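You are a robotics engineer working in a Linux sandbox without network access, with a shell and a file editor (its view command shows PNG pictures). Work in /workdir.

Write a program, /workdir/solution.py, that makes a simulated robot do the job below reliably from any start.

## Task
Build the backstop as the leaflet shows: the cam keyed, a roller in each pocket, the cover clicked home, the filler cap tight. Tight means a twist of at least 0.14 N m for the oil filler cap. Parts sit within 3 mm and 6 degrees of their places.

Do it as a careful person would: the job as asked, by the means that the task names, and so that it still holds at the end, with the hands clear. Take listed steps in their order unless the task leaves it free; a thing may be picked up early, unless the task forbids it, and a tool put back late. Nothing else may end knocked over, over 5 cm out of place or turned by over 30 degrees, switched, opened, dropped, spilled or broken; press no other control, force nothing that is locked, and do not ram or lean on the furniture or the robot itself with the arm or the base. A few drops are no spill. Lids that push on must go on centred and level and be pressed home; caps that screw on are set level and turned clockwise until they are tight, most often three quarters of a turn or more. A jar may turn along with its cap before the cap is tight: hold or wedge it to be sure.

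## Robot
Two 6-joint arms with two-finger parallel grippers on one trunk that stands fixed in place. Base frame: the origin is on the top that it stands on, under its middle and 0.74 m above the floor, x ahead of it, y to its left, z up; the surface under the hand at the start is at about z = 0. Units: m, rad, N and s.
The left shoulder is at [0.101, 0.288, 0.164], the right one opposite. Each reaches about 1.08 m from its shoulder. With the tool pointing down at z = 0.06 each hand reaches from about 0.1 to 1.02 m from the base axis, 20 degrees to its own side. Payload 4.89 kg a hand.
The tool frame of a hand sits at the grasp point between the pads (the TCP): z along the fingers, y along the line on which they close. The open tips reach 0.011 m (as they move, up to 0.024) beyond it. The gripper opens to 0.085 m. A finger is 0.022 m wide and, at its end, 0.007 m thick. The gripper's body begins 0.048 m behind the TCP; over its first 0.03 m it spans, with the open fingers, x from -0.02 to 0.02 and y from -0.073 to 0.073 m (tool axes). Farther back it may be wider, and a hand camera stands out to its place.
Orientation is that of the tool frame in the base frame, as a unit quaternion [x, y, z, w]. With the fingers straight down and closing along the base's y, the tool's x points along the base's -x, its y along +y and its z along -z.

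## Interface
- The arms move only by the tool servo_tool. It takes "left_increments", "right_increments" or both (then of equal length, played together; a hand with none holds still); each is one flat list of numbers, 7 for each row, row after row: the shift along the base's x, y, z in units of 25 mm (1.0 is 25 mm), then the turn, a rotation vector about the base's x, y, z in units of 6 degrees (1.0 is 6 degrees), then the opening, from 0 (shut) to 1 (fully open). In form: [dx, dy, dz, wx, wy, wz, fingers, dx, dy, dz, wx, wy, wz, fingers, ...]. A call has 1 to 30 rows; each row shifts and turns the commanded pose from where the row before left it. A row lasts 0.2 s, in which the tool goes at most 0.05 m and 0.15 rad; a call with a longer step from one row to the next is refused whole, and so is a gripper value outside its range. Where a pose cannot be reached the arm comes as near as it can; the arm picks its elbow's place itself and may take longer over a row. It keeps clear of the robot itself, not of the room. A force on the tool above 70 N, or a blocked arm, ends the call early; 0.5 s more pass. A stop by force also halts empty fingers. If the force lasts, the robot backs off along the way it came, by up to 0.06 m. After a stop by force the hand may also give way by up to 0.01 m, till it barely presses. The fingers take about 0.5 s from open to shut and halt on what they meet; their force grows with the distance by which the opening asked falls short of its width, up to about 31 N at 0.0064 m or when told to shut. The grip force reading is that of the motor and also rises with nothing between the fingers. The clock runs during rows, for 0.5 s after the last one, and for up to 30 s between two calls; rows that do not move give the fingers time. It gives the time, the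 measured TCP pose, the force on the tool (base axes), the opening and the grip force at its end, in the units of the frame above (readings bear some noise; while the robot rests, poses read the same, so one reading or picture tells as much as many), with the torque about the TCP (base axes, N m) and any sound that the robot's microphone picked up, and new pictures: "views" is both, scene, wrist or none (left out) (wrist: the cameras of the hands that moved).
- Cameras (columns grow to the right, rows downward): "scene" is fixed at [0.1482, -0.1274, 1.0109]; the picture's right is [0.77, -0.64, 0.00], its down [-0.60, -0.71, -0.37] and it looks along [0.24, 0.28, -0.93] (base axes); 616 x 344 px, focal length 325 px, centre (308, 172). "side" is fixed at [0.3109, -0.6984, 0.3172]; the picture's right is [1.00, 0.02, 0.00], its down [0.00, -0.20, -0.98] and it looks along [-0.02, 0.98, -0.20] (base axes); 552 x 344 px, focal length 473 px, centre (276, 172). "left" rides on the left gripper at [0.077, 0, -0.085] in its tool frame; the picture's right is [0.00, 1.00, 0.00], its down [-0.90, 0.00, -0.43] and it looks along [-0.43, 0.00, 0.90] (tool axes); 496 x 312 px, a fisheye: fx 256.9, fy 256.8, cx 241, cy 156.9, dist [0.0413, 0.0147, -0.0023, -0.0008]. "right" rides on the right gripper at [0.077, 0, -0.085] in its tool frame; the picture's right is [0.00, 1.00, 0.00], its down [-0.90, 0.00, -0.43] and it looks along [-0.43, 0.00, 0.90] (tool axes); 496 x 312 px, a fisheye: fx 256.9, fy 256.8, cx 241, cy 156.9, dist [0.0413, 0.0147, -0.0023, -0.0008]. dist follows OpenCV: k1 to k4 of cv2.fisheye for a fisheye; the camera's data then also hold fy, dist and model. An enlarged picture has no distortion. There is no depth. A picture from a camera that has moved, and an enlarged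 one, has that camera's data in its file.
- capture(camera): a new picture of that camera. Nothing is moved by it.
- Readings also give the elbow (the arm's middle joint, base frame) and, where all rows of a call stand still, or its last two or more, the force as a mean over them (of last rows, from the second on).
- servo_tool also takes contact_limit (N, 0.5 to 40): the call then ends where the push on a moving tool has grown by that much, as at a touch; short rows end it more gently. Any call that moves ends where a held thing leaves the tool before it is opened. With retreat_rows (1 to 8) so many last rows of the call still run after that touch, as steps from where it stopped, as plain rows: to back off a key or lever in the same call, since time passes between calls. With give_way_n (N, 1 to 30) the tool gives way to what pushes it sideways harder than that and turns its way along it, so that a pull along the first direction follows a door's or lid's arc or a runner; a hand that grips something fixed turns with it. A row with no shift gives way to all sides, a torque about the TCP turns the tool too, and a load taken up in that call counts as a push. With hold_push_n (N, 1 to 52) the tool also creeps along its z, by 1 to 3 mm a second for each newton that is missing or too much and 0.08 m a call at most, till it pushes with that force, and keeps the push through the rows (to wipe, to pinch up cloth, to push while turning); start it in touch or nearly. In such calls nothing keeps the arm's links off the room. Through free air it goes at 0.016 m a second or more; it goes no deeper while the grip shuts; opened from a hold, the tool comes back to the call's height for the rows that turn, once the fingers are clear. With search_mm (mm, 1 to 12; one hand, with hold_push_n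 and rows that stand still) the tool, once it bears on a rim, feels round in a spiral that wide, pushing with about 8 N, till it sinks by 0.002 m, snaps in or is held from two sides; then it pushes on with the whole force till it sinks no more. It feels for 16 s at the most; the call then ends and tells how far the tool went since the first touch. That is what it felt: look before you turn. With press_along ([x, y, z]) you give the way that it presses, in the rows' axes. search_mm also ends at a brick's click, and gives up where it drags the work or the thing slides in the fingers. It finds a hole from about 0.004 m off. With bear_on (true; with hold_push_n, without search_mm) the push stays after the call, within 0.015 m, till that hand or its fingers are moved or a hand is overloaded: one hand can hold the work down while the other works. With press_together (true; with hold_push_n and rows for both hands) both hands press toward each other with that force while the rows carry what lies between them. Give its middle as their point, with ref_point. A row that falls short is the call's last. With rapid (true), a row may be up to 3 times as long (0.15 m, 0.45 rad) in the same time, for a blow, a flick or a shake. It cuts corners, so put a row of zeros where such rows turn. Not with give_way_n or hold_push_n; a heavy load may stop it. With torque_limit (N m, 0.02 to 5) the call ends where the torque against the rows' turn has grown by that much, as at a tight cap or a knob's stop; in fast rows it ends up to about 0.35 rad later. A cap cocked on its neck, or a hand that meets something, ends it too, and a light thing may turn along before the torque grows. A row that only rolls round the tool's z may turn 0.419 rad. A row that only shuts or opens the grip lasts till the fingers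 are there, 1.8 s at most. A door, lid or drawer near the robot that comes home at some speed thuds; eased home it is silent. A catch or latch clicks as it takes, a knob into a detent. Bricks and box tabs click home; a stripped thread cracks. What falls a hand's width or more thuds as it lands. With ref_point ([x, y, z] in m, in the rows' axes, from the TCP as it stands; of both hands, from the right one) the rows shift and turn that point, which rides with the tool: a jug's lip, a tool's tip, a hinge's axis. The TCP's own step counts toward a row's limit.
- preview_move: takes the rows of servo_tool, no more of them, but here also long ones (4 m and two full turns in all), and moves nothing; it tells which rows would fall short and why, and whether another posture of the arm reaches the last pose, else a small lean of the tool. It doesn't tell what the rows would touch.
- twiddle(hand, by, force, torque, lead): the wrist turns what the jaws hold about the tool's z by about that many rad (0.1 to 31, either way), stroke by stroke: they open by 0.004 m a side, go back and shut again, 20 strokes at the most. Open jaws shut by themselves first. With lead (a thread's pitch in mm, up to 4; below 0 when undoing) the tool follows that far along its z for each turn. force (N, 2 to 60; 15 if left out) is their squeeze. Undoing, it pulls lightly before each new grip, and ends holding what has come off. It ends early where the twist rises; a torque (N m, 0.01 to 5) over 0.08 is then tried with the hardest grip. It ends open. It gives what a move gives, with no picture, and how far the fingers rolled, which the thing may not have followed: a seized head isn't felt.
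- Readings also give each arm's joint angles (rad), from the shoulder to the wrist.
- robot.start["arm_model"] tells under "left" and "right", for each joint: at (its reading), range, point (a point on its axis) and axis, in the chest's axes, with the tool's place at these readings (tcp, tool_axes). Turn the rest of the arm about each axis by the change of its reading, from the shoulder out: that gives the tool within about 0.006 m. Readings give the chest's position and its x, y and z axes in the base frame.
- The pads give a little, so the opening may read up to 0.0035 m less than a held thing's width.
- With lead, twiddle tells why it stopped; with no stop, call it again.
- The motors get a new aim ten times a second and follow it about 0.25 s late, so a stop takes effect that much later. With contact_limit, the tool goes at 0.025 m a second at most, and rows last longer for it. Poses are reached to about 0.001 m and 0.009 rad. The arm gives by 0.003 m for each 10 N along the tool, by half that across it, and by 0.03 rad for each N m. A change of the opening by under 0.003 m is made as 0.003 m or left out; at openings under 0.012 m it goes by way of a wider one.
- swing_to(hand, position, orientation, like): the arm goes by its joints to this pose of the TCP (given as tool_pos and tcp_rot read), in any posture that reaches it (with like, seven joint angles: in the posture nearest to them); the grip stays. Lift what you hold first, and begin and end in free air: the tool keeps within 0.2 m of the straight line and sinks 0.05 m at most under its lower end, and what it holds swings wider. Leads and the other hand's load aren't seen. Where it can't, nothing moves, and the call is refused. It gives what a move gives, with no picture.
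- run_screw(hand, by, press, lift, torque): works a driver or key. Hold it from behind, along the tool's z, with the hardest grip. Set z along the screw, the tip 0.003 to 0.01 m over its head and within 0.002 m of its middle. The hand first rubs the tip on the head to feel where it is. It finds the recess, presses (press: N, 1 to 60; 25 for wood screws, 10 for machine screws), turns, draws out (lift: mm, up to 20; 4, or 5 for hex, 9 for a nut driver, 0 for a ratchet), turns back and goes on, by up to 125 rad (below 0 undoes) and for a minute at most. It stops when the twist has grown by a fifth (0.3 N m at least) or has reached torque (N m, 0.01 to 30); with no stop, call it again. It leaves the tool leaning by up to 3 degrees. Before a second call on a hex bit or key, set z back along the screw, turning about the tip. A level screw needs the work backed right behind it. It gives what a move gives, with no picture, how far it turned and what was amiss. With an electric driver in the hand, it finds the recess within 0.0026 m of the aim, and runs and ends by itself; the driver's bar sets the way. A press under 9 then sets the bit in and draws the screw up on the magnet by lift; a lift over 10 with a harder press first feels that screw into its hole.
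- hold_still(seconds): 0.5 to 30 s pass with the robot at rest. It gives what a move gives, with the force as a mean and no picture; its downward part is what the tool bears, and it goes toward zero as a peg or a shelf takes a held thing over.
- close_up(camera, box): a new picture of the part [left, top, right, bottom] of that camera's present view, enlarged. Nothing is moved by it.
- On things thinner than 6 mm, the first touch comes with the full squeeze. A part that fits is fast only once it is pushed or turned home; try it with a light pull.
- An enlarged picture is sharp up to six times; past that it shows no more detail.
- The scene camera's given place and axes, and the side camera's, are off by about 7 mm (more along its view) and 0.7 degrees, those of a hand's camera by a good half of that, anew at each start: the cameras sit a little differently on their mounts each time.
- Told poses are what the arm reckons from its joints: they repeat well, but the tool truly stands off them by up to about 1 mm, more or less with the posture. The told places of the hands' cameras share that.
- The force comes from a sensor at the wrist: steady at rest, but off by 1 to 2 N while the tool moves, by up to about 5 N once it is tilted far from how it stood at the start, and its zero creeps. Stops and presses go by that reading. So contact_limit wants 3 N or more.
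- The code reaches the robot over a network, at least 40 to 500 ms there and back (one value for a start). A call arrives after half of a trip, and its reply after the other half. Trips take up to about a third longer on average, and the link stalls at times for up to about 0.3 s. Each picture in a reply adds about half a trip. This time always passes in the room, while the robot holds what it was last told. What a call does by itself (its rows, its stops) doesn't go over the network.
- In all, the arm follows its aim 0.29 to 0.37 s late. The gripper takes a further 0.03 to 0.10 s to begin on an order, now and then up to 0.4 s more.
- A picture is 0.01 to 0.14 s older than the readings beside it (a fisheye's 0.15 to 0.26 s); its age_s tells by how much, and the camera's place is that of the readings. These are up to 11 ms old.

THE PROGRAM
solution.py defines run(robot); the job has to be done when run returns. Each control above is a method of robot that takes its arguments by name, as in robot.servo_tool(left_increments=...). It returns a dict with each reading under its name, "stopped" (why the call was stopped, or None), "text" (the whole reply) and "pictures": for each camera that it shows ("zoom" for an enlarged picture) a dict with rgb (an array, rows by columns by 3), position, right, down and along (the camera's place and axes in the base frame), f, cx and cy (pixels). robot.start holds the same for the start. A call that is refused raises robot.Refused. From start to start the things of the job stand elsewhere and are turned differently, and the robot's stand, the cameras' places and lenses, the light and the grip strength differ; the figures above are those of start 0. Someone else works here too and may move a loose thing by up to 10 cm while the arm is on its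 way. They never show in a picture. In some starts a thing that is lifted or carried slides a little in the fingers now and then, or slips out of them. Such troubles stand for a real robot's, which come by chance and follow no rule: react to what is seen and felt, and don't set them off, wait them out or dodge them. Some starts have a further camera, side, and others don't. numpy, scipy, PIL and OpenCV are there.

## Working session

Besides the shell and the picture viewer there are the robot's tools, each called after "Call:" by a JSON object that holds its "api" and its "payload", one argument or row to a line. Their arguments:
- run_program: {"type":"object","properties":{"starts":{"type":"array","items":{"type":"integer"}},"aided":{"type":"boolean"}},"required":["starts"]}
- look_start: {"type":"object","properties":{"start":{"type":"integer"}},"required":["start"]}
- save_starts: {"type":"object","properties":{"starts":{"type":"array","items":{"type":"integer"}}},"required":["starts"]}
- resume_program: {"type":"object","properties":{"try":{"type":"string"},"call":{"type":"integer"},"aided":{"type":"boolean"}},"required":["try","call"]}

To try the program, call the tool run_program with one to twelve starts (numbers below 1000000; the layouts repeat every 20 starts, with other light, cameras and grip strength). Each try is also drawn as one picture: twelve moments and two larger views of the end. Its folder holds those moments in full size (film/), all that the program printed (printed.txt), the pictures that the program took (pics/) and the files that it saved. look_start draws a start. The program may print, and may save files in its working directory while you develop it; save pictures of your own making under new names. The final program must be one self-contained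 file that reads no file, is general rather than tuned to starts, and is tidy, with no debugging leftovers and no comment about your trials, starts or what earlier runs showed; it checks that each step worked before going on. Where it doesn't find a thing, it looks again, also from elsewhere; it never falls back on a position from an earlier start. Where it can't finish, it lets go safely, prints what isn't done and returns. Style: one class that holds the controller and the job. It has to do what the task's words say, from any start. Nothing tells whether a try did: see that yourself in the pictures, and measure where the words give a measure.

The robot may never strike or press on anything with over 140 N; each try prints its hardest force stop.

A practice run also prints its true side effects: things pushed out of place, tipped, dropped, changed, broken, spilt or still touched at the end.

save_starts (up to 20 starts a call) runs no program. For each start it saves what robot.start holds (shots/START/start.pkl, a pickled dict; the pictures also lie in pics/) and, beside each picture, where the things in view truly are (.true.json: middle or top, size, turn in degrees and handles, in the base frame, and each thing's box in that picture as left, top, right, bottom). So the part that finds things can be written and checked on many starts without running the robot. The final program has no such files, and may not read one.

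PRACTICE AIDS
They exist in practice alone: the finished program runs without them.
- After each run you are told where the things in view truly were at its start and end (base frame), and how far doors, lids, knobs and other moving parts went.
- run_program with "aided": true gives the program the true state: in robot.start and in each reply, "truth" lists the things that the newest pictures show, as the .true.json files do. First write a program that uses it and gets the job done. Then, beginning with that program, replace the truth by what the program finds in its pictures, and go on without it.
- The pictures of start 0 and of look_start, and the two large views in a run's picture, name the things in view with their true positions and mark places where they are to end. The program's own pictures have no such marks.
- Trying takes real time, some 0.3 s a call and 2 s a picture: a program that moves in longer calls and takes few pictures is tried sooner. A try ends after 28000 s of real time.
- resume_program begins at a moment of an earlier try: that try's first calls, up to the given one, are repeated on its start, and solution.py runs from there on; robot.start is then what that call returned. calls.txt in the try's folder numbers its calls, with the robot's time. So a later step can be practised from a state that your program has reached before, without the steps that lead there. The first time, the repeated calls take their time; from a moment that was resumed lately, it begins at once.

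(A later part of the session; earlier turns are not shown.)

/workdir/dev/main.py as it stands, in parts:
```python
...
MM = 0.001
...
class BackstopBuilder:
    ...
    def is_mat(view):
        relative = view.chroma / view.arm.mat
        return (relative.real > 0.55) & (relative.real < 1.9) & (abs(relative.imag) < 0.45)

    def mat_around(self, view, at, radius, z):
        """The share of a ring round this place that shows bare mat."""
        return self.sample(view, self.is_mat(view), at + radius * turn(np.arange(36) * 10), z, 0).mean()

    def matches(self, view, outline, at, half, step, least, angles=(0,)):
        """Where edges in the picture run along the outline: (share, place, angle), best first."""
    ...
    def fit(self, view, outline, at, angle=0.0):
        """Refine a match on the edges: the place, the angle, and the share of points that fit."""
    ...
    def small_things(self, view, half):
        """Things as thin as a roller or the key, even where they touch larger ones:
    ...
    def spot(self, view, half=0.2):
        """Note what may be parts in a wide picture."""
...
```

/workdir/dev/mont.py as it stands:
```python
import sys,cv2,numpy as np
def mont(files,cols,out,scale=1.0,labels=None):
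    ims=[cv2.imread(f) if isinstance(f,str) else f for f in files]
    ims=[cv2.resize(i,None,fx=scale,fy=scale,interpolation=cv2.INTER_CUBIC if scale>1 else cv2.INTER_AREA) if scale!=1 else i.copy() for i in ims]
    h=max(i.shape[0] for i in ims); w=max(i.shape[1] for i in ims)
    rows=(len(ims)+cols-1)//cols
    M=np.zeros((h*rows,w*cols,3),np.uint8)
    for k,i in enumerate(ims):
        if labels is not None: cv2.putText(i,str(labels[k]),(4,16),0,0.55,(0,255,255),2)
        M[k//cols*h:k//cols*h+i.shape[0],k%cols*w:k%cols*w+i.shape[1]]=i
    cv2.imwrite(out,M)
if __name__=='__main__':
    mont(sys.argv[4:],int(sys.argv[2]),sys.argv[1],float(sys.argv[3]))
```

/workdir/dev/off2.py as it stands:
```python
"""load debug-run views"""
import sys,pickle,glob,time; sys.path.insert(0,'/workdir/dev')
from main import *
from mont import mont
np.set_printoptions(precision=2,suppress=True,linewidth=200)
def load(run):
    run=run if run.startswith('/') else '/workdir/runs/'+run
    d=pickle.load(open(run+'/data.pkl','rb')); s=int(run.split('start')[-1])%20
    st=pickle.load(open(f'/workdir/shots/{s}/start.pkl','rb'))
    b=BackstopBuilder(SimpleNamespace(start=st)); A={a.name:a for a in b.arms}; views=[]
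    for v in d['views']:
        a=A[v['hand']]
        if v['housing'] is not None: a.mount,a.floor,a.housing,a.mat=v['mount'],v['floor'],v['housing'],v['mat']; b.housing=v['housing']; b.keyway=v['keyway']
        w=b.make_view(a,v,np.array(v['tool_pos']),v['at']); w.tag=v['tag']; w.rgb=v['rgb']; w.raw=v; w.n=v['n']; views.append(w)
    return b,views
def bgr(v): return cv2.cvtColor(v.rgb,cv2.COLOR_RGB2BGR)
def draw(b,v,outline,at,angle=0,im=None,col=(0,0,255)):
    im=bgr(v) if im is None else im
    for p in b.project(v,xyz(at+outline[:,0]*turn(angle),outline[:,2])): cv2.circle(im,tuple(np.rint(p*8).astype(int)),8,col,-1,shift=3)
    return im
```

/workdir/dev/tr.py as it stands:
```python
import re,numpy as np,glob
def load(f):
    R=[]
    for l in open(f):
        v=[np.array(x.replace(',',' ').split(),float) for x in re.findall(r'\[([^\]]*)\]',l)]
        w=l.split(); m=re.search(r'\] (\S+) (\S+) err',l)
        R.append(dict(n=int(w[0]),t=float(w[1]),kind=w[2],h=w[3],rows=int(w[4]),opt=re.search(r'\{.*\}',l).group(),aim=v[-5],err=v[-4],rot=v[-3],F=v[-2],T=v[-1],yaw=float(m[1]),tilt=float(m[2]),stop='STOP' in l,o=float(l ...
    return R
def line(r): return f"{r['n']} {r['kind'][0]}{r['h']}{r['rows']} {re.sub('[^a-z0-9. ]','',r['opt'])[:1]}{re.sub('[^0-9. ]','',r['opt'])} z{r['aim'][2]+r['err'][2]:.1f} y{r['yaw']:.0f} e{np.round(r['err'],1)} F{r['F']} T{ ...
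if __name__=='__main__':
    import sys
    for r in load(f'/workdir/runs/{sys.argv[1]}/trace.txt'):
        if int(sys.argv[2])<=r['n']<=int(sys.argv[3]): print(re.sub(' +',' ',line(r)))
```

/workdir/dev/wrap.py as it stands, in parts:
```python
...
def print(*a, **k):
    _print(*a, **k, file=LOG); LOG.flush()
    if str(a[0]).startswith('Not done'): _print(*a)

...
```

```bash
cd /workdir/runs; grep -h "screw\|twists\|press 86\|press 71\|heard" 030_start228/log.txt 030_start239/log.txt | cut -c1-150; echo; sed -n '/DROPPED/,$p' 030_start211/log.txt | cut -c1-200 | tail -22; echo;  sed -n '/DROPPED/,$p' 030_start237/log.txt | cut -c1-140 | grep -v "sees\|insert\|pick" | tail -42
```

```text
   [314] heard: snap
[315] t=528 press 71.3 38 proud 0.5
[356] t=612 screw False 104.1 1.4 270 0.03
[376] t=656 screw False 102.1 1.2 270 0.04
[389] t=684 screw False 102.3 1.5 270 0.02
[402] t=713 screw True 101.8 1.2 254 -0.13
[427] t=751 twists [0.16 0.16 0.16 0.17 0.16 0.18 0.18] [-4.8 -5.4 15.5]
[439] t=767 screw True 102.3 0.1 1 -0.25
[464] t=802 twists [0.16 0.15 0.16 0.19 0.2  0.18 0.18] [-1.2 -2.7 11.8]
[476] t=819 screw True 101.8 0.1 1 -0.25
[501] t=854 twists [0.18 0.17 0.17 0.18 0.12 0.17 0.17] [-3.3 -5.5 13.2]
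[513] t=870 screw True 102.6 0.2 1 -0.26
[538] t=905 twists [0.16 0.17 0.18 0.19 0.17 0.17 0.17] [-0.9 -2.9 14.6]
[550] t=921 screw True 101.9 0.1 1 -0.24
[575] t=956 twists [0.15 0.17 0.17 0.16 0.15 0.12 0.17] [-2.2 -2.  11.2]
Not done: cap (the cap won't screw home).
   [328] heard: snap
[329] t=514 press 71.3 38 proud -0.1
[349] t=555 screw False 104.3 1.2 270 0.07
[369] t=599 screw False 101.9 1.3 270 0.05
[382] t=624 screw False 102.2 1.3 270 0.05
[395] t=648 screw True 102.1 1.5 249 -0.11
[420] t=683 twists [0.17 0.17 0.17 0.13 0.18 0.14 0.16] [-3.2 -1.4 13.4]
[432] t=698 screw True 102.0 0.1 1 -0.21
[457] t=730 twists [0.26 0.18 0.16 0.19 0.19 0.19 0.17] [-3.8 -1.5 13.3]
[469] t=744 screw True 101.8 0.0 1 -0.2
[494] t=777 twists [0.16 0.18 0.16 0.16 0.17 0.22 0.2 ] [-2.8 -0.4 13.2]
[506] t=792 screw True 101.8 0.0 1 -0.2
[531] t=824 twists [0.17 0.17 0.16 0.14 0.16 0.14 0.15] [-3.1 -0.8 13. ]
[543] t=839 screw True 102.7 0.1 1 -0.19
[568] t=870 twists [0.2  0.17 0.17 0.18 0.17 0.18 0.17] [-3.  -0.9 13.4]
Not done: cap (the cap won't screw home).

   [473] preview: 'right hand would fall short: row 2, 3, 4, 5, 6, 7, 8, 9, 10, 11, 12, 13 (row 2: the arm would meet the other arm; short by 0.009 m and 0.262 rad; another postur'
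   [475] preview: 'right hand would fall short: row 2 (row 2: the arm would meet the other arm; short by 0.015 m and 0.017 rad; no clear posture reaches the last pose from here; i'
   [476] preview: 'right hand would fall short: row 2, 3, 4, 5 (row 2: the arm would meet the other arm; short by 0.006 m and 0.192 rad; no clear posture reaches the last pose fro'
   [477] preview: 'right hand would fall short: row 2, 3, 4, 5, 6, 7 (row 2: the arm would meet the other arm; short by 0.005 m and 0.175 rad; no clear posture reaches the last po'
   [478] preview: 'right hand would fall short: row 2, 3, 4, 5, 6, 7, 8 (row 2: the arm would meet the other arm; short by 0.008 m and 0.262 rad; no clear posture reaches the last'
   [479] preview: 'right hand would fall short: row 2, 3, 4, 5, 6, 7, 8, 9, 10 (row 2: the arm would meet the other arm; short by 0.006 m and 0.227 rad; no clear posture reaches t'
   [480] preview: 'right hand would fall short: row 2, 3, 4, 5, 6, 7, 8, 9, 10, 11, 12 (row 2: the arm would meet the other arm; short by 0.005 m and 0.192 rad; no clear posture r'
[485] t=690 inspect right roller (38.1,290.2) -> None
[494] t=714 inspect left roller (597.4,287.8) -> None
[499] t=718 inspect left roller (612.4,283.7) -> None
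[508] t=741 inspect right roller (52.8,242.8) -> None
[522] t=767 inspect left roller (242.4,177.8) -> None
[529] t=780 inspect right roller (42.0,-18.7) -> None
[534] t=786 inspect right roller (525.2,-181.4) -> None
   [540] preview: 'left hand would fall short: row 13, 14, 15 (row 13: the arm would meet the other arm; short by 0.021 m and 0.017 rad; no clear posture reaches the last pose fro'
   [541] preview: 'left hand would fall short: row 14, 15, 16 (row 14: the arm would meet the other arm; short by 0.074 m and 0.07 rad; no clear posture reaches the last pose from'
[545] t=808 inspect left roller (119.2,-388.5) -> None
[554] t=829 inspect right roller (366.8,-431.8) -> None
[559] t=833 inspect right roller (265.2,-520.4) -> None
   [562] 838.3 STOP servo_tool: stopped in row 12 (right hand): the arm was blocked (hand on something outside); the comma
Not done: roller, cover, cap (the right arm was stopped on its way).
[567] t=846 end

   [769] preview: 'left hand would fall short: row 14, 15, 16 (row 14: the arm would meet the other arm; short by 0.046 m and 0.035 rad; no 
   [770] preview: 'left hand would fall short: row 13, 14, 15, 16 (row 13: the arm would meet the other arm; short by 0.04 m and 0.035 rad; 
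   [771] preview: 'left hand would fall short: row 13, 14, 15, 16 (row 13: the arm would meet the other arm; short by 0.056 m and 0.105 rad;
   [772] preview: 'left hand would fall short: row 13, 14, 15, 16 (row 13: the arm would meet the other arm; short by 0.032 m and 0.07 rad; 
   [773] preview: 'left hand would fall short: row 14, 15, 16 (row 14: the arm would meet the other arm; short by 0.073 m and 0.227 rad; no 
[783] t=1300 inspect left roller (8.7,-368.4) -> None
[793] t=1326 inspect right roller (376.3,-396.9) -> None
   [797] preview: 'right hand would fall short: row 12, 13, 14 (row 12: the arm would meet the other arm; short by 0.021 m and 0.0 rad; no c
[801] t=1343 inspect right roller (122.5,390.8) -> None
   [803] preview: 'right hand would fall short: row 2 (row 2: the arm would meet the other arm; short by 0.01 m and 0.0 rad; no clear postur
   [804] preview: 'right hand would fall short: row 2, 3, 4, 5 (row 2: the arm would meet the other arm; short by 0.006 m and 0.192 rad; no 
   [805] preview: 'right hand would fall short: row 2, 3, 4, 5, 6, 7 (row 2: the arm would meet the other arm; short by 0.004 m and 0.175 ra
   [806] preview: 'right hand would fall short: row 2, 3, 4, 5, 6, 7, 8 (row 2: the arm would meet the other arm; short by 0.007 m and 0.262
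   [807] preview: 'right hand would fall short: row 2, 3, 4, 5, 6, 7, 8, 9, 10 (row 2: the arm would meet the other arm; short by 0.006 m an
   [808] preview: 'right hand would fall short: row 2, 3, 4, 5, 6, 7, 8, 9, 10, 11, 12 (row 2: the arm would meet the other arm; short by 0.
   [816] preview: 'left hand would fall short: row 13, 14, 15, 16 (row 13: the arm would meet the other arm; short by 0.017 m and 0.0 rad; n
   [817] preview: 'left hand would fall short: row 14, 15, 16 (row 14: the arm would meet the other arm; short by 0.054 m and 0.052 rad; no 
   [818] preview: 'left hand would fall short: row 13, 14, 15, 16 (row 13: the arm would meet the other arm; short by 0.049 m and 0.052 rad;
   [819] preview: 'left hand would fall short: row 13, 14, 15, 16 (row 13: the arm would meet the other arm; short by 0.064 m and 0.105 rad;
   [820] preview: 'left hand would fall short: row 13, 14, 15, 16 (row 13: the arm would meet the other arm; short by 0.039 m and 0.087 rad;
   [821] preview: 'left hand would fall short: row 13, 14, 15, 16 (row 13: the arm would meet the other arm; short by 0.021 m and 0.07 rad; 
[826] t=1384 inspect left roller (21.8,-378.2) -> None
[836] t=1410 inspect right roller (358.2,-392.7) -> None
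[841] t=1415 inspect right roller (316.9,-401.2) -> None
   [847] preview: 'left hand would fall short: row 13, 14, 15, 16 (row 13: the arm would meet the other arm; short by 0.007 m and 0.0 rad; n
   [848] preview: 'left hand would fall short: row 13, 14, 15, 16 (row 13: the arm would meet the other arm; short by 0.052 m and 0.052 rad;
   [849] preview: 'left hand would fall short: row 14, 15, 16 (row 14: the arm would meet the other arm; short by 0.049 m and 0.052 rad; no 
   [850] preview: 'left hand would fall short: row 13, 14, 15, 16 (row 13: the arm would meet the other arm; short by 0.062 m and 0.105 rad;
   [851] preview: 'left hand would fall short: row 13, 14, 15, 16, 17 (row 13: the arm would meet the other arm; short by 0.008 m and 0.017 
   [852] preview: 'left hand would fall short: row 13, 14, 15, 16 (row 13: the arm would meet the other arm; short by 0.053 m and 0.175 rad;
   [853] preview: 'left hand would fall short: row 13, 14, 15, 16 (row 13: the arm would meet the other arm; short by 0.02 m and 0.087 rad; 
[860] t=1445 inspect right roller (341.6,-406.2) -> None
[865] t=1450 inspect right roller (356.5,-413.9) -> None
   [871] preview: 'left hand would fall short: row 13, 14, 15, 16 (row 13: the arm would meet the other arm; short by 0.006 m and 0.0 rad; n
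   [872] preview: 'left hand would fall short: row 13, 14, 15, 16 (row 13: the arm would meet the other arm; short by 0.052 m and 0.052 rad;
   [873] preview: 'left hand would fall short: row 14, 15, 16 (row 14: the arm would meet the other arm; short by 0.046 m and 0.052 rad; no 
   [874] preview: 'left hand would fall short: row 14, 15, 16, 17 (row 14: the arm would meet the other arm; short by 0.074 m and 0.105 rad;
   [875] preview: 'left hand would fall short: row 13, 14, 15, 16, 17 (row 13: the arm would meet the other arm; short by 0.012 m and 0.035 
   [876] preview: 'left hand would fall short: row 13, 14, 15, 16 (row 13: the arm would meet the other arm; short by 0.06 m and 0.192 rad; 
   [877] preview: 'left hand would fall short: row 13, 14, 15, 16 (row 13: the arm would meet the other arm; short by 0.032 m and 0.122 rad;
Not done: roller, cover, cap (no roller was found within reach).
[879] t=1467 end
```

```bash
cd /workdir/runs; for r in 211 237; do echo == $r; grep -v preview 030_start$r/log.txt | grep -v "sees\|insert\|install\|calib" | cut -c1-125 | sed -n '8,44p'; done; cd ../dev; python tr.py 030_start211 558 564 | cut -c1-150
```

```text
== 211
[153] t=232 pick roller True yaw -71 tilt 30 open 0.012
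[175] t=264 inspect right roller (163.0,-137.0) -> ('(162.6,-136.5)', -0.0, 0.0, 0.0)
[182] t=274 pick roller True yaw 4 tilt 30 open 0.0115
[203] t=299 inspect right roller (367.0,-168.0) -> ('(366.1,-167.3)', -0.0, 0.0, 0.0)
[210] t=309 pick roller True yaw 92 tilt 30 open 0.0115
[230] t=334 inspect right roller (321.0,-205.0) -> ('(319.8,-204.1)', 0.0, 0.0, 0.0)
[240] t=350 pick roller True yaw 22 tilt 30 open 0.0115
   [242] 351.9 STOP servo_tool: stopped in row 5 (right hand): the held thing left the tool; the commanded pose is now the
[243] t=353 DROPPED at (324.5,-187.3) 146
[253] t=364 inspect right roller (426.0,-207.0) -> ('(426.4,-206.2)', 0.0, 0.0, 0.0)
[263] t=377 pick roller True yaw 17 tilt 30 open 0.0115
[285] t=410 inspect left roller (45.6,12.0) -> None
[324] t=470 inspect left roller (45.8,12.3) -> None
[331] t=483 inspect right roller (335.2,-212.0) -> ('(334.2,-211.5)', -30.7, 90.0, 0.0)
[339] t=495 pick roller True yaw -31 tilt 50 open 0.012
[346] t=508 put_down (404.0,-244.0) yaw 107 tilt -40 foot 0.1
[356] t=518 inspect right roller (404.0,-244.0) -> None
[405] t=621 inspect left roller (593.8,542.7) -> None
[410] t=627 inspect left roller (238.9,541.6) -> None
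[415] t=632 inspect left roller (262.4,538.8) -> None
[420] t=636 inspect left roller (250.1,523.1) -> None
[425] t=642 inspect left roller (596.7,505.7) -> None
[435] t=652 inspect left roller (246.9,501.7) -> None
[440] t=656 inspect left roller (380.5,440.3) -> None
[458] t=681 inspect right roller (120.5,389.6) -> None
[485] t=690 inspect right roller (38.1,290.2) -> None
[494] t=714 inspect left roller (597.4,287.8) -> None
[499] t=718 inspect left roller (612.4,283.7) -> None
[508] t=741 inspect right roller (52.8,242.8) -> None
[522] t=767 inspect left roller (242.4,177.8) -> None
[529] t=780 inspect right roller (42.0,-18.7) -> None
[534] t=786 inspect right roller (525.2,-181.4) -> None
[545] t=808 inspect left roller (119.2,-388.5) -> None
[554] t=829 inspect right roller (366.8,-431.8) -> None
[559] t=833 inspect right roller (265.2,-520.4) -> None
   [562] 838.3 STOP servo_tool: stopped in row 12 (right hand): the arm was blocked (hand on something outside); the comma
Not done: roller, cover, cap (the right arm was stopped on its way).
== 237
[155] t=260 inspect left roller (259.0,45.0) -> ('(259.2,44.9)', -0.0, 0.0, 0.0)
[163] t=272 pick roller True yaw 6 tilt 30 open 0.0121
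   [165] 274.9 STOP servo_tool: stopped in row 10 (left hand): the held thing left the tool; the commanded pose is now the
[166] t=276 DROPPED at (369.5,81.4) 146
[176] t=286 inspect left roller (516.0,40.0) -> ('(516.2,39.1)', 0.0, 0.0, 0.0)
[186] t=301 pick roller True yaw 83 tilt 30 open 0.0121
   [188] 303.2 STOP servo_tool: stopped in row 5 (left hand): the held thing left the tool; the commanded pose is now the 
[189] t=304 DROPPED at (499.2,47.6) 145
[199] t=315 inspect left roller (270.0,2.0) -> ('(270.3,1.6)', -0.0, 0.0, 0.0)
[206] t=325 pick roller True yaw 78 tilt 30 open 0.0115
[228] t=358 inspect right roller (485.0,-75.0) -> ('(485.5,-73.7)', 0.0, 0.0, 0.0)
[238] t=372 pick roller True yaw 0 tilt 30 open 0.0115
[258] t=400 inspect right roller (157.0,-182.0) -> ('(157.6,-181.7)', 0.0, 0.0, 0.0)
[267] t=413 pick roller True yaw 102 tilt 30 open 0.0115
[287] t=446 inspect right roller (194.0,210.1) -> None
[297] t=471 inspect left roller (208.1,177.1) -> None
[336] t=535 inspect left roller (513.8,35.1) -> ('(515.4,34.2)', 74.1, 90.0, 0.0)
[344] t=550 pick roller True yaw 74 tilt -35 open 0.0121
[351] t=565 put_down (500.0,-52.0) yaw -95 tilt 55 foot -0.2
[358] t=579 inspect right roller (500.0,-52.0) -> ('(500.5,-51.7)', -0.0, 0.0, 0.0)
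[368] t=593 pick roller True yaw -21 tilt 30 open 0.0121
[402] t=646 inspect left roller (380.3,0.4) -> ('(379.8,-0.8)', -55.0, 90.0, 0.0)
[411] t=663 pick roller False yaw 125 tilt -30 open 0.022
[488] t=807 inspect right roller (347.5,-94.6) -> ('(348.1,-94.9)', -73.3, 90.0, 0.0)
[495] t=819 pick roller False yaw -73 tilt -30 open 0.0223
[508] t=851 inspect left roller (85.3,-362.2) -> None
[521] t=863 inspect left roller (600.4,529.5) -> None
[526] t=870 inspect left roller (268.7,525.1) -> None
[539] t=904 inspect right roller (122.0,389.9) -> None
[562] t=933 inspect left roller (124.3,167.8) -> None
[569] t=947 inspect right roller (47.9,-7.2) -> None
[574] t=953 inspect right roller (127.0,-147.7) -> None
[579] t=961 inspect right roller (599.6,-265.6) -> None
[595] t=989 inspect left roller (24.2,-377.5) -> None
[659] t=1070 inspect right roller (350.3,-96.2) -> ('(348.0,-94.8)', -73.4, 90.0, 0.0)
[666] t=1082 pick roller False yaw -73 tilt -30 open 0.0223
[673] t=1094 inspect left roller (267.2,524.8) -> None
558 hr0 s 0.5 z141.0 y3 e[-0.4 -0.1 -0. ] F[ 0.2 0.7 -0.6] T[-0.09 0.06 0.06] o60.4
560 sr1 z141.0 y3 e[-0.3 -0.1 -0. ] F[ 0.2 0.7 -0.3] T[-0.09 0.04 0.05] o60.4
562 sr12 z141.6 y22 e[-17.9 0.2 0.6] F[ 0.2 0. -1.2] T[-0.04 0.08 0. ] o60.4 STOP
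563 sr1 z141.5 y22 e[-0.1 0. -0.1] F[ 0.1 0.1 -1.2] T[-0.05 0.08 0. ] o60.4
564 sr12 z360.1 y0 e[ 0.5 0.3 -0.1] F[ 0.2 0. -0.8] T[ 0.03 0. -0.02] o60.4
```

```bash
cd /workdir/dev; cat > t29.py <<'E'
from off2 import *
ims=[];lab=[]
for run,ns in (('030_start211',(331,356)),('030_start237',(336,402,488))):
    b,V=load(run)
    for v in V:
        if v.n in ns:
            ims.append(cv2.resize(bgr(v),(330,330))); lab.append(f'{run[-3:]} {v.n} yaw{v.raw["pose"][2]:.0f}')
            if v.n==356:
                print(b.matches(v,b.ROLLER_TOP,v.at,0.025,0.25*MM,0.3)[:2]); 
                m=b.matches(v,b.ROLLER_TOP,v.at,0.025,0.25*MM,0.3)[0]; print(b.fit(v,b.ROLLER_TOP,m[1]),b.mat_around(v,m[1],0.01,0.025))
f=sorted(glob.glob('/workdir/runs/030_start211/film/*'))[-1]; im=cv2.imread(f); print(im.shape)
ims.append(cv2.resize(im,(330,int(330*im.shape[0]/im.shape[1])))); lab.append('')
mont(ims,3,'a.png',1,lab)
E
python t29.py; python tr.py 030_start237 408 411 | cut -c1-150;  python tr.py 030_start237 493 495 | cut -c1-150
```

```text
[]
408 sl8 c 6 z27.2 y125 e[ 0.2 -0.1 0.1] F[0.1 0.6 0.5] T[-0.11 0.02 0.06] o22.3
409 sl1 z27.2 y125 e[ 0.2 -0.1 0.1] F[0.5 0.1 0.7] T[-0.07 0.04 0.07] o0.0
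410 sl1 z27.2 y125 e[ 0.2 -0.1 0.1] F[0.1 0.7 0.8] T[-0.16 -0.01 0.06] o22.0
411 sl4 z57.0 y125 e[ 0.2 0.1 -0.1] F[ 0. 0.3 -0.2] T[-0.04 0.02 -0.01] o22.0
493 sr2 z55.5 y-73 e[-0.2 0.1 -0.3] F[ 1.5 -1.8 1.7] T[ 0.31 0.25 -0.09] o22.3
494 sr8 c 6 z36.8 y-73 e[-0.1 0.1 10. ] F[ 1.5 -1.1 2.6] T[ 0.27 0.27 -0.11] o22.3 STOP
495 sr4 z66.8 y-73 e[-0.3 -0. 0. ] F[ 1.6 -1.5 1.2] T[ 0.24 0.25 -0.12] o22.3Traceback (most recent call last):
  File "/workdir/dev/t29.py", line 10, in <module>
    m=b.matches(v,b.ROLLER_TOP,v.at,0.025,0.25*MM,0.3)[0]; print(b.fit(v,b.ROLLER_TOP,m[1]),b.mat_around(v,m[1],0.01,0.025))
      ~~~~~~~~~~~~~~~~~~~~~~~~~~~~~~~~~~~~~~~~~~~~~~~~^^^
IndexError: list index out of range
```

View /workdir/dev/a.png

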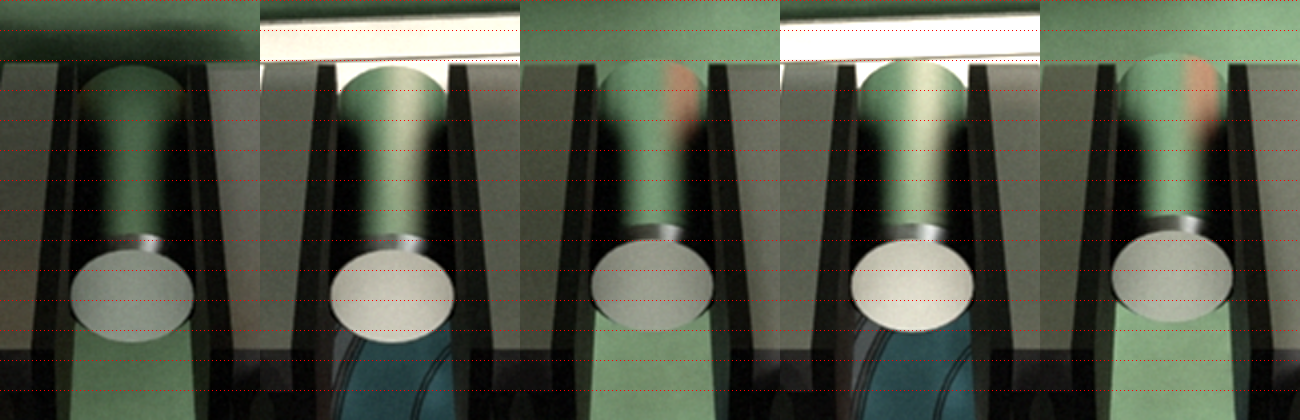

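```bash
cd /workdir/dev; sed -i '/if v.n==356/,+2d' t29.py; python t29.py
```

```text
(400, 640, 3)
```

View /workdir/dev/a.png

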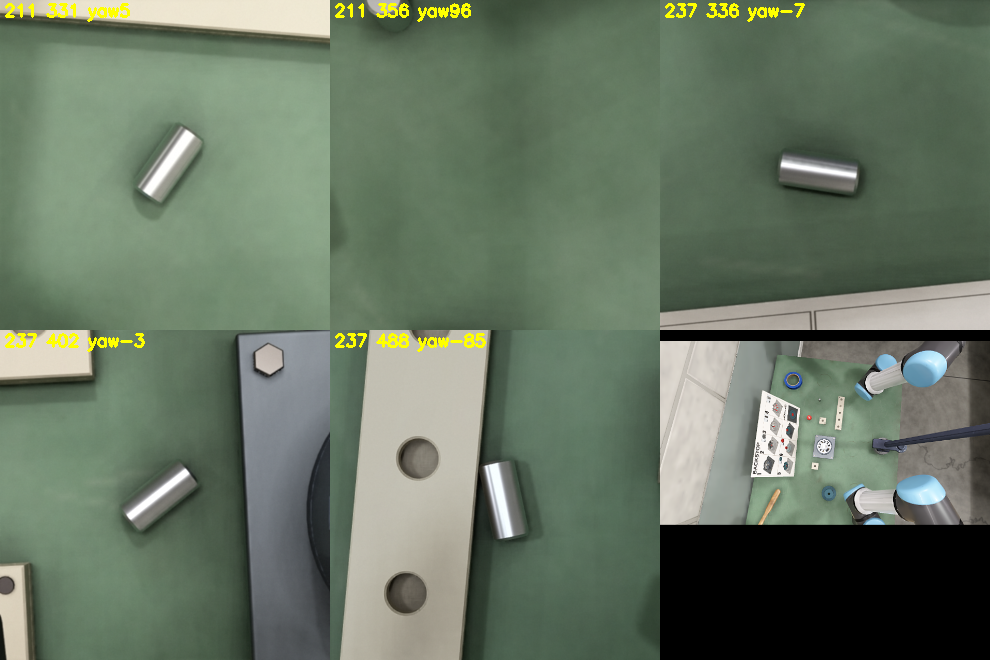

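```bash
cd /workdir/dev; cat > t29.py <<'E'
from off2 import *
b,V=load('030_start211'); ims=[];lab=[]
for v in V:
    if 331<=v.n<=400:
        T=[t['centre'] for t in v.raw['truth'] if 'roller' in t['name'] and t['centre'][2]<0.02]
        print(v.n,v.tag,v.arm.name,np.round(v.at,3),T)
        if v.tag=='survey' and v.arm.name=='right' and v.at.real>0.4 and v.at.imag<0: 
            ims.append(cv2.resize(bgr(v),(500,500))); lab.append(v.n); b.sightings=[]; b.spot(v); print('   ',[(s.name,np.round(s.at,3),round(s.share,2)) for s in b.sightings])
mont(ims[:2],2,'a.png',1,lab)
E
python t29.py; python tr.py 030_start211 340 356 | cut -c1-150
```

```text
331 roller right (0.335-0.212j) [[0.334, -0.212, 0.006]]
351 roller right (0.404-0.244j) [[0.405, -0.245, 0.013]]
356 roller right (0.366-0.196j) [[0.405, -0.245, 0.013]]
365 survey left (0.2-0.33j) [[0.405, -0.245, 0.013]]
370 survey left 0.3 [[0.405, -0.245, 0.013]]
375 survey left (0.45+0.5j) [[0.405, -0.245, 0.013]]
386 survey right (0.2+0.33j) [[0.405, -0.245, 0.013]]
391 survey right 0.3 [[0.405, -0.245, 0.013]]
396 survey right (0.45-0.5j) [[0.405, -0.245, 0.013]]
    [('roller', np.complex128(0.576-0.542j), 0.3), ('key', np.complex128(0.576-0.542j), 0.3)]
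342 sr30 z48.9 y107 e[ 0.7 -1.3 -0.1] F[-1.3 0.3 -1.7] T[ 0.12 -0.12 -0.14] o12.0
343 hr0 s 0.5 z49.0 y107 e[ 0.6 -1.2 -0. ] F[-1.2 0.2 -1.7] T[ 0.14 -0.12 -0.13] o12.0
344 sr7 c 4 z29.1 y107 e[ 1.4 -0.6 6.1] F[-1.2 0.6 0.2] T[ 0.08 -0.18 -0.17] o12.0 STOP
345 sr1 z29.0 y107 e[ 0.3 -0.6 -0.1] F[-1. 0.3 -1.8] T[ 0.14 -0.07 -0.11] o24.4
346 sr4 z59.0 y107 e[ 0.8 -0.3 -0.1] F[-1.6 -0.1 -2.1] T[ 0.21 -0.15 -0.2 ] o24.4
347 sr1 z58.9 y107 e[ 0.9 -0.3 -0.2] F[-1.7 -0.1 -2.1] T[ 0.21 -0.16 -0.19] o60.4
349 sr16 z141.1 y102 e[ 0.2 -0.1 0.1] F[ 1.5 -1.3 0. ] T[ 0.17 0.18 -0.08] o60.4
350 hr0 s 0.5 z141.1 y102 e[ 0.2 -0.1 0.1] F[ 1.5 -1.4 -0.1] T[ 0.16 0.17 -0.08] o60.4
352 sr1 z141.1 y102 e[ 0.1 -0.1 0.1] F[ 1.5 -1.4 0. ] T[ 0.17 0.17 -0.07] o60.4
354 sr6 z140.5 y96 e[ 0.2 -0.4 -0.5] F[ 0.7 -1.5 -0.4] T[ 0.15 0.07 -0.04] o60.4
355 hr0 s 0.5 z140.5 y96 e[ 0.2 -0.4 -0.5] F[ 0.7 -1.2 -0.2] T[ 0.13 0.09 -0.03] o60.4
```

View /workdir/dev/a.png

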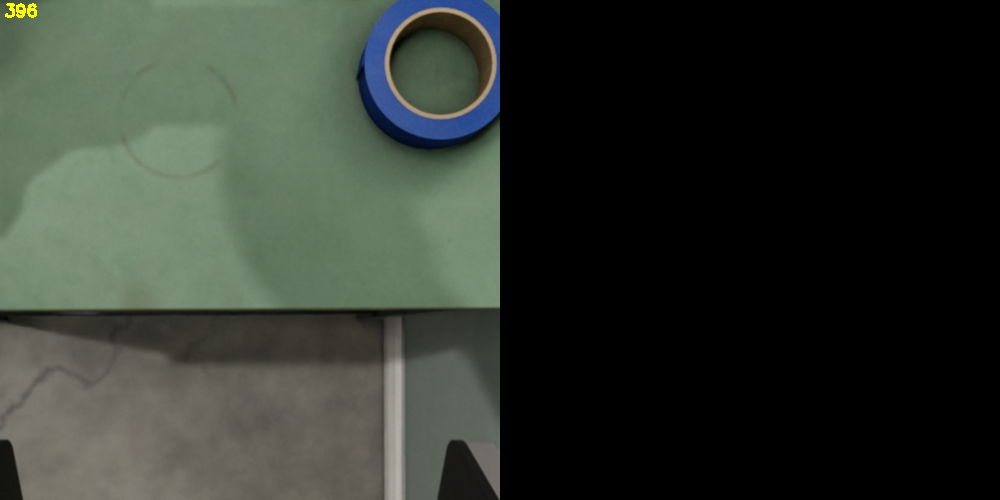

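```bash
cd /workdir/dev; cat > t29.py <<'E'
from off2 import *
b,V=load('030_start211')
v=[v for v in V if v.n==351][0]
m=b.matches(v,b.ROLLER_TOP,v.at,0.025,0.25*MM,0.3); print(m[:2]); print(b.fit(v,b.ROLLER_TOP,m[0][1]),b.mat_around(v,m[0][1],0.01,0.025),b.small_things(v,0.05))
h=v.rgb.shape[0]
mont([cv2.resize(bgr(v),(400,400)),cv2.resize(draw(b,v,b.ROLLER_TOP,m[0][1])[h*3//8:h*5//8,h*3//8:h*5//8],(400,400),interpolation=cv2.INTER_CUBIC),cv2.resize(cv2.cvtColor(b.is_mat(v).astype(np.uint8)*200,cv2.COLOR_GRAY2BGR),(400,400))],3,'a.png')
E
python t29.py
```

```text
[(np.float32(0.7049456), np.complex128(0.405-0.24449999999999994j), np.int64(0))]
((0.4047107270738609-0.24473365190807214j), np.float64(-2.688501071163725e-05), np.float64(0.75)) 1.0 [(np.complex128(0.35580240815334874-0.28363495603798144j), np.float64(0.02153980234505805), np.float64(-83.57049109683287)), (np.complex128(0.36636747869502084-0.19604486857279568j), np.float64(0.025560690121275903), np.float64(6.275271425188719)), (np.complex128(0.4050635641829678-0.24437368507498677j), np.float64(0.011159105753310559), np.float64(-83.22695404537666)), (np.complex128(0.45226481284444753-0.20388545654157825j), np.float64(0.020490680991250683), np.float64(-83.56019419974167))]
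```

View /workdir/dev/a.png

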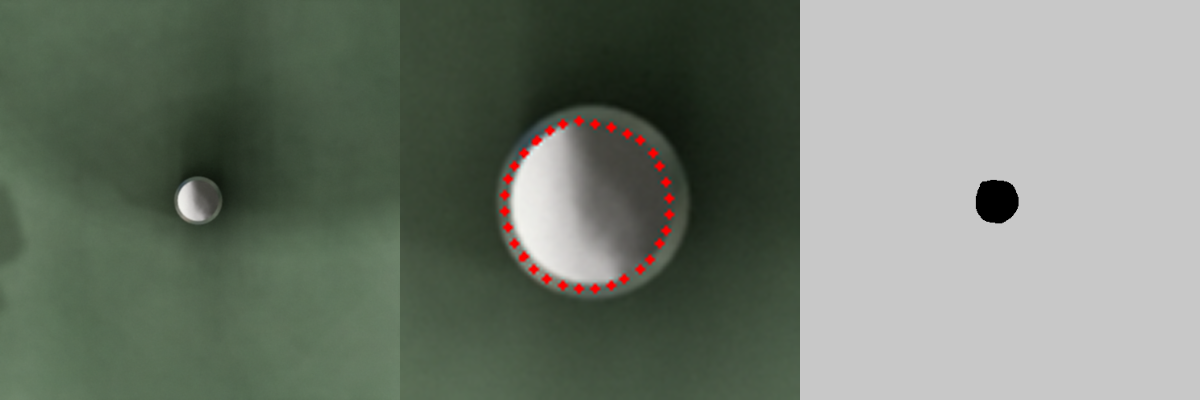

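```bash
cd /workdir; python - <<'E'
import pickle,numpy as np
for s in range(20):
    st=pickle.load(open(f'shots/{s}/start.pkl','rb')); p=st['pictures']
    print(s,np.round(p['side']['position'],2) if 'side' in p else None,np.round(p['scene']['position'],2),end=' | ')
E
ls runs/030_start211/film runs/030_start211/pics | head -30 | tr '\n' ' '; cd dev; python - <<'E'
import cv2
im=cv2.imread('/workdir/runs/030_start211/film.png'); print(im.shape)
h=im.shape[0]
cv2.imwrite('a.png',cv2.resize(im[int(h*0.55):],None,fx=0.8,fy=0.8,interpolation=cv2.INTER_AREA))
E
```

```text
0 [ 0.31 -0.7   0.32] [ 0.15 -0.13  1.01] | 1 [-0.09 -0.77  0.48] [ 0.03 -0.03  1.12] | 2 [ 0.62 -1.02  0.49] [-0.05  0.28  1.08] | 3 [ 0.17 -0.73  0.52] [-0.01 -0.02  1.03] | 4 [ 0.13 -0.75  0.42] [-0.02 -0.1   1.01] | 5 [ 0.19 -0.83  0.33] [0.06 0.1  1.08] | 6 [0.07 0.94 0.36] [0.09 0.11 1.05] | 7 [-0.21 -1.09  0.72] [0.39 0.17 1.12] | 8 [-0.06  0.77  0.43] [0.08 0.2  1.04] | 9 [ 0.2  -0.68  0.46] [ 0.1  -0.11  1.02] | 10 [ 0.13 -0.72  0.37] [ 0.09 -0.13  1.01] | 11 [0.54 0.87 0.33] [0.05 0.03 1.04] | 12 [0.61 0.89 0.37] [ 0.08 -0.19  1.08] | 13 [0.14 0.89 0.56] [0.08 0.15 1.11] | 14 [0.11 0.86 0.54] [0.05 0.07 1.11] | 15 [ 0.4  -0.77  0.37] [-0.02 -0.13  0.97] | 16 [ 0.02 -1.03  0.64] [-0.06 -0.08  0.99] | 17 [-0.02  0.9   0.56] [ 0.25 -0.4   0.93] | 18 [0.09 0.81 0.52] [ 0.3  -0.14  1.15] | 19 [0.17 0.96 0.42] [-0.1   0.01  1.02] | runs/030_start211/film: 00_0s.png 01_32s.png 02_55s.png 03_103s.png 04_154s.png 05_193s.png 06_271s.png 07_340s.png 08_476s.png 09_655s.png 10_732s.png 11_846s.png  runs/030_start211/pics: 000_left.json 000_left.png 000_right.json 000_right.png 000_scene.json 000_scene.png 000_side.json 000_side.png 014_zoom.json 014_zoom.png 020_zoom.json 020_zoom.png 026_zoom.json 026_zoom.png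 035_zoom.json (1000, 1280, 3)
```

View /workdir/dev/a.png

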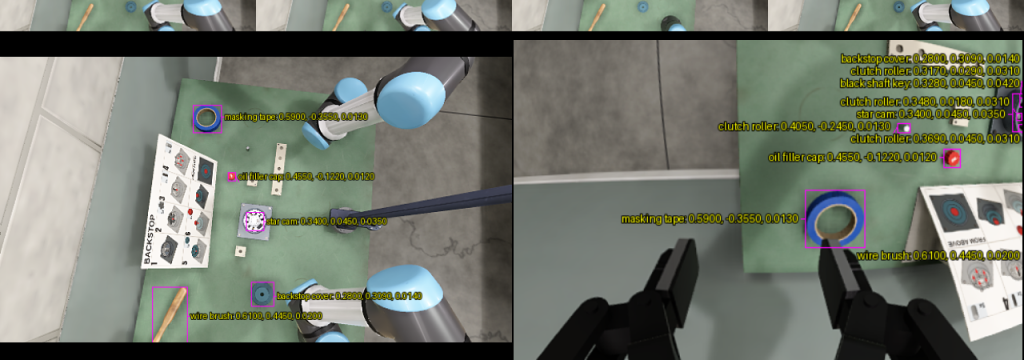

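```bash
cd /workdir/dev; grep "^562 " ../runs/030_start211/trace.txt | cut -c1-120; cat > t30.py <<'E'
from off2 import *
from multiprocessing import Pool
def work(run):
    b,V=load(run); out=[]
    for v in V:
        if v.tag!='survey' or not v.raw['truth']: continue
        T=[(t['name'],complex(*t['centre'][:2]),t['centre'][2],t.get('tilt',0)) for t in v.raw['truth']]
        for at,length,_ in b.small_things(v,0.2):
            d,t=min(((abs(at-t[1]),t) for t in T),key=lambda x:x[0])
            out.append((run[-3:],v.n,at,length,b.mat_around(v,at,length/2+4*MM,0.012),b.mat_around(v,at,length/2+15*MM,0.012),t[0][-6:] if d<0.012 else None,t[3]))
    return out
if __name__=='__main__':
    R=sum(Pool(6).map(work,sorted(glob.glob('/workdir/runs/030_*')+glob.glob('/workdir/runs/023_*'))),[])
    pickle.dump(R,open('small.pkl','wb'))
    good=[r for r in R if r[6]=='roller']; bad=[r for r in R if r[6] is None]
    print(len(good),len(bad))
    for tip in (0,90):
        G=np.array([r[3:6] for r in good if r[7]==tip])*[1000,1,1]; print(tip,len(G),np.percentile(G,[0,3,50,97,100],axis=0).T)
    print(np.percentile(np.array([r[3:6] for r in bad])*[1000,1,1],[0,10,50,90,100],axis=0).T)
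    seen=set()
    for r in bad:
        k=(r[0],round(r[2].real*30),round(r[2].imag*30))
        if k not in seen and r[4]>0.55 and r[3]>8*MM: seen.add(k); print(r[0],f'({r[2].real*1000:.0f},{r[2].imag*1000:.0f}) L{r[3]*1000:.0f} {r[4]:.2f} {r[5]:.2f}',end='; ')
E
nproc; python t30.py
```

```text
562 838.3 servo r 12 {} aim [ 607.24 -529.91  141.01] 22.2 25.4 err [-17.94   0.21   0.59] [-0.13  0.35 -0.4 ] F [0.2, 0
2
164 265
0 144 [[ 6.04 11.2  12.65 13.93 16.32]
 [ 0.58  0.7   1.    1.    1.  ]
 [ 0.29  0.62  1.    1.    1.  ]]
90 20 [[13.56 20.47 26.33 26.86 27.02]
 [ 0.64  0.64  1.    1.    1.  ]
 [ 0.58  0.58  0.81  1.    1.  ]]
[[ 5.5   6.34 11.82 22.41 39.53]
 [ 0.45  0.49  0.64  0.77  1.  ]
 [ 0.06  0.38  0.63  0.78  0.91]]
204 (266,166) L19 0.73 0.68; 204 (220,199) L21 0.72 0.84; 204 (256,200) L20 0.73 0.83; 204 (45,17) L18 0.91 0.71; 205 (248,190) L20 0.73 0.84; 205 (273,-257) L9 0.65 0.58; 205 (46,12) L32 0.73 0.64; 205 (7,-369) L22 0.61 0.58; 205 (74,-386) L19 0.57 0.40; 205 (8,371) L23 0.61 0.58; 205 (48,379) L17 0.65 0.74; 206 (330,292) L24 0.73 0.73; 206 (364,297) L21 0.74 0.67; 206 (382,267) L18 0.76 0.76; 206 (603,519) L11 0.64 0.64; 206 (358,242) L19 0.75 0.76; 206 (44,16) L22 0.78 0.69; 210 (350,9) L8 0.60 0.55; 210 (74,252) L18 0.56 0.64; 210 (358,-34) L18 0.75 0.52; 210 (382,13) L13 0.59 0.36; 210 (403,2) L25 0.72 0.58; 210 (601,-264) L17 0.56 0.64; 210 (44,16) L20 0.81 0.69; 211 (613,287) L12 0.58 0.24; 211 (526,-182) L14 0.58 0.67; 211 (-28,1) L8 0.57 0.06; 211 (46,12) L29 0.77 0.64; 211 (16,-364) L13 0.72 0.58; 211 (90,-361) L17 0.61 0.65; 211 (120,-389) L10 0.69 0.73; 211 (333,-410) L14 0.61 0.46; 211 (10,368) L9 0.88 0.61; 211 (49,376) L12 0.67 0.77; 211 (79,359) L15 0.62 0.60; 211 (122,389) L8 0.69 0.64; 211 (376,431) L13 0.83 0.34; 212 (274,190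) L17 0.74 0.75; 212 (279,535) L9 0.66 0.31; 212 (46,-10) L23 0.57 0.56; 212 (239,192) L21 0.72 0.83; 212 (42,18) L15 0.57 0.53; 213 (351,264) L20 0.73 0.70; 213 (345,209) L18 0.75 0.81; 213 (48,-4) L14 0.70 0.64; 213 (314,224) L20 0.74 0.77; 213 (317,260) L19 0.74 0.83; 213 (32,-425) L21 0.87 0.91; 213 (53,-375) L19 0.71 0.62; 213 (58,396) L11 0.75 0.61; 213 (62,527) L18 0.70 0.50; 213 (90,363) L10 0.60 0.56; 213 (610,-543) L15 0.57 0.53; 214 (204,7) L24 0.72 0.74; 214 (238,15) L19 0.75 0.69; 214 (589,-281) L21 0.67 0.42; 214 (44,19) L15 0.73 0.69; 214 (203,-28) L17 0.77 0.78; 214 (235,-40) L19 0.75 0.70; 215 (622,274) L10 0.75 0.52; 215 (101,276) L40 0.82 0.48; 215 (179,160) L18 0.75 0.81; 215 (196,191) L20 0.72 0.79; 215 (47,15) L22 0.75 0.68; 216 (147,11) L24 0.74 0.72; 216 (181,17) L21 0.74 0.67; 216 (199,-13) L17 0.74 0.80; 216 (499,-174) L9 0.60 0.64; 216 (24,-1) L17 0.59 0.50; 216 (173,-38) L19 0.75 0.69; 216 (34,-445) L9 1.00 0.78; 216 (121,-395) L21 0.56 0.62; 216 (336,-434) L14 0.55 0.50; 216 (359,-438) L14 0.72 0.59; 216 (61,370) L9 0.80 0.87; 216 (120,388) L10 0.69 0.70; 216 (580,-540) L9 0.76 0.71; 216 (594,-539) L10 0.78 0.80; 211 (242,178) L17 0.60 0.39; 211 (53,243) L12 0.58 0.57; 228 (349,167) L18 0.75 0.82; 228 (351,202) L21 0.75 0.80; 228 (42,28) L18 0.64 0.77; 228 (297,188) L20 0.73 0.81; 228 (26,-36) L16 0.61 0.69; 228 (32,13) L10 0.60 0.55; 229 (472,57) L21 0.73 0.57; 229 (464,23) L17 0.77 0.62; 237 (45,-9) L10 0.60 0.61; 237 (194,210) L22 0.72 0.79; 237 (208,177) L21 0.72 0.76; 237 (600,-266) L14 0.75 0.68; 237 (9,-368) L25 0.57 0.58; 237 (24,-378) L8 0.94 0.79; 237 (71,-406) L13 0.88 0.74; 237 (85,-362) L26 0.56 0.69; 237 (42,-19) L13 0.76 0.56; 237 (351,-398) L8 0.68 0.63; 237 (123,391) L9 0.62 0.66; 238 (195,119) L22 0.75 0.80; 238 (229,129) L21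 0.75 0.78; 238 (251,101) L19 0.75 0.83; 238 (46,12) L34 0.78 0.61; 238 (229,73) L21 0.75 0.66; 238 (248,88) L8 0.58 0.36; 239 (46,12) L31 0.72 0.59; 239 (218,-89) L19 0.73 0.79; 239 (250,-77) L22 0.73 0.78; 
```

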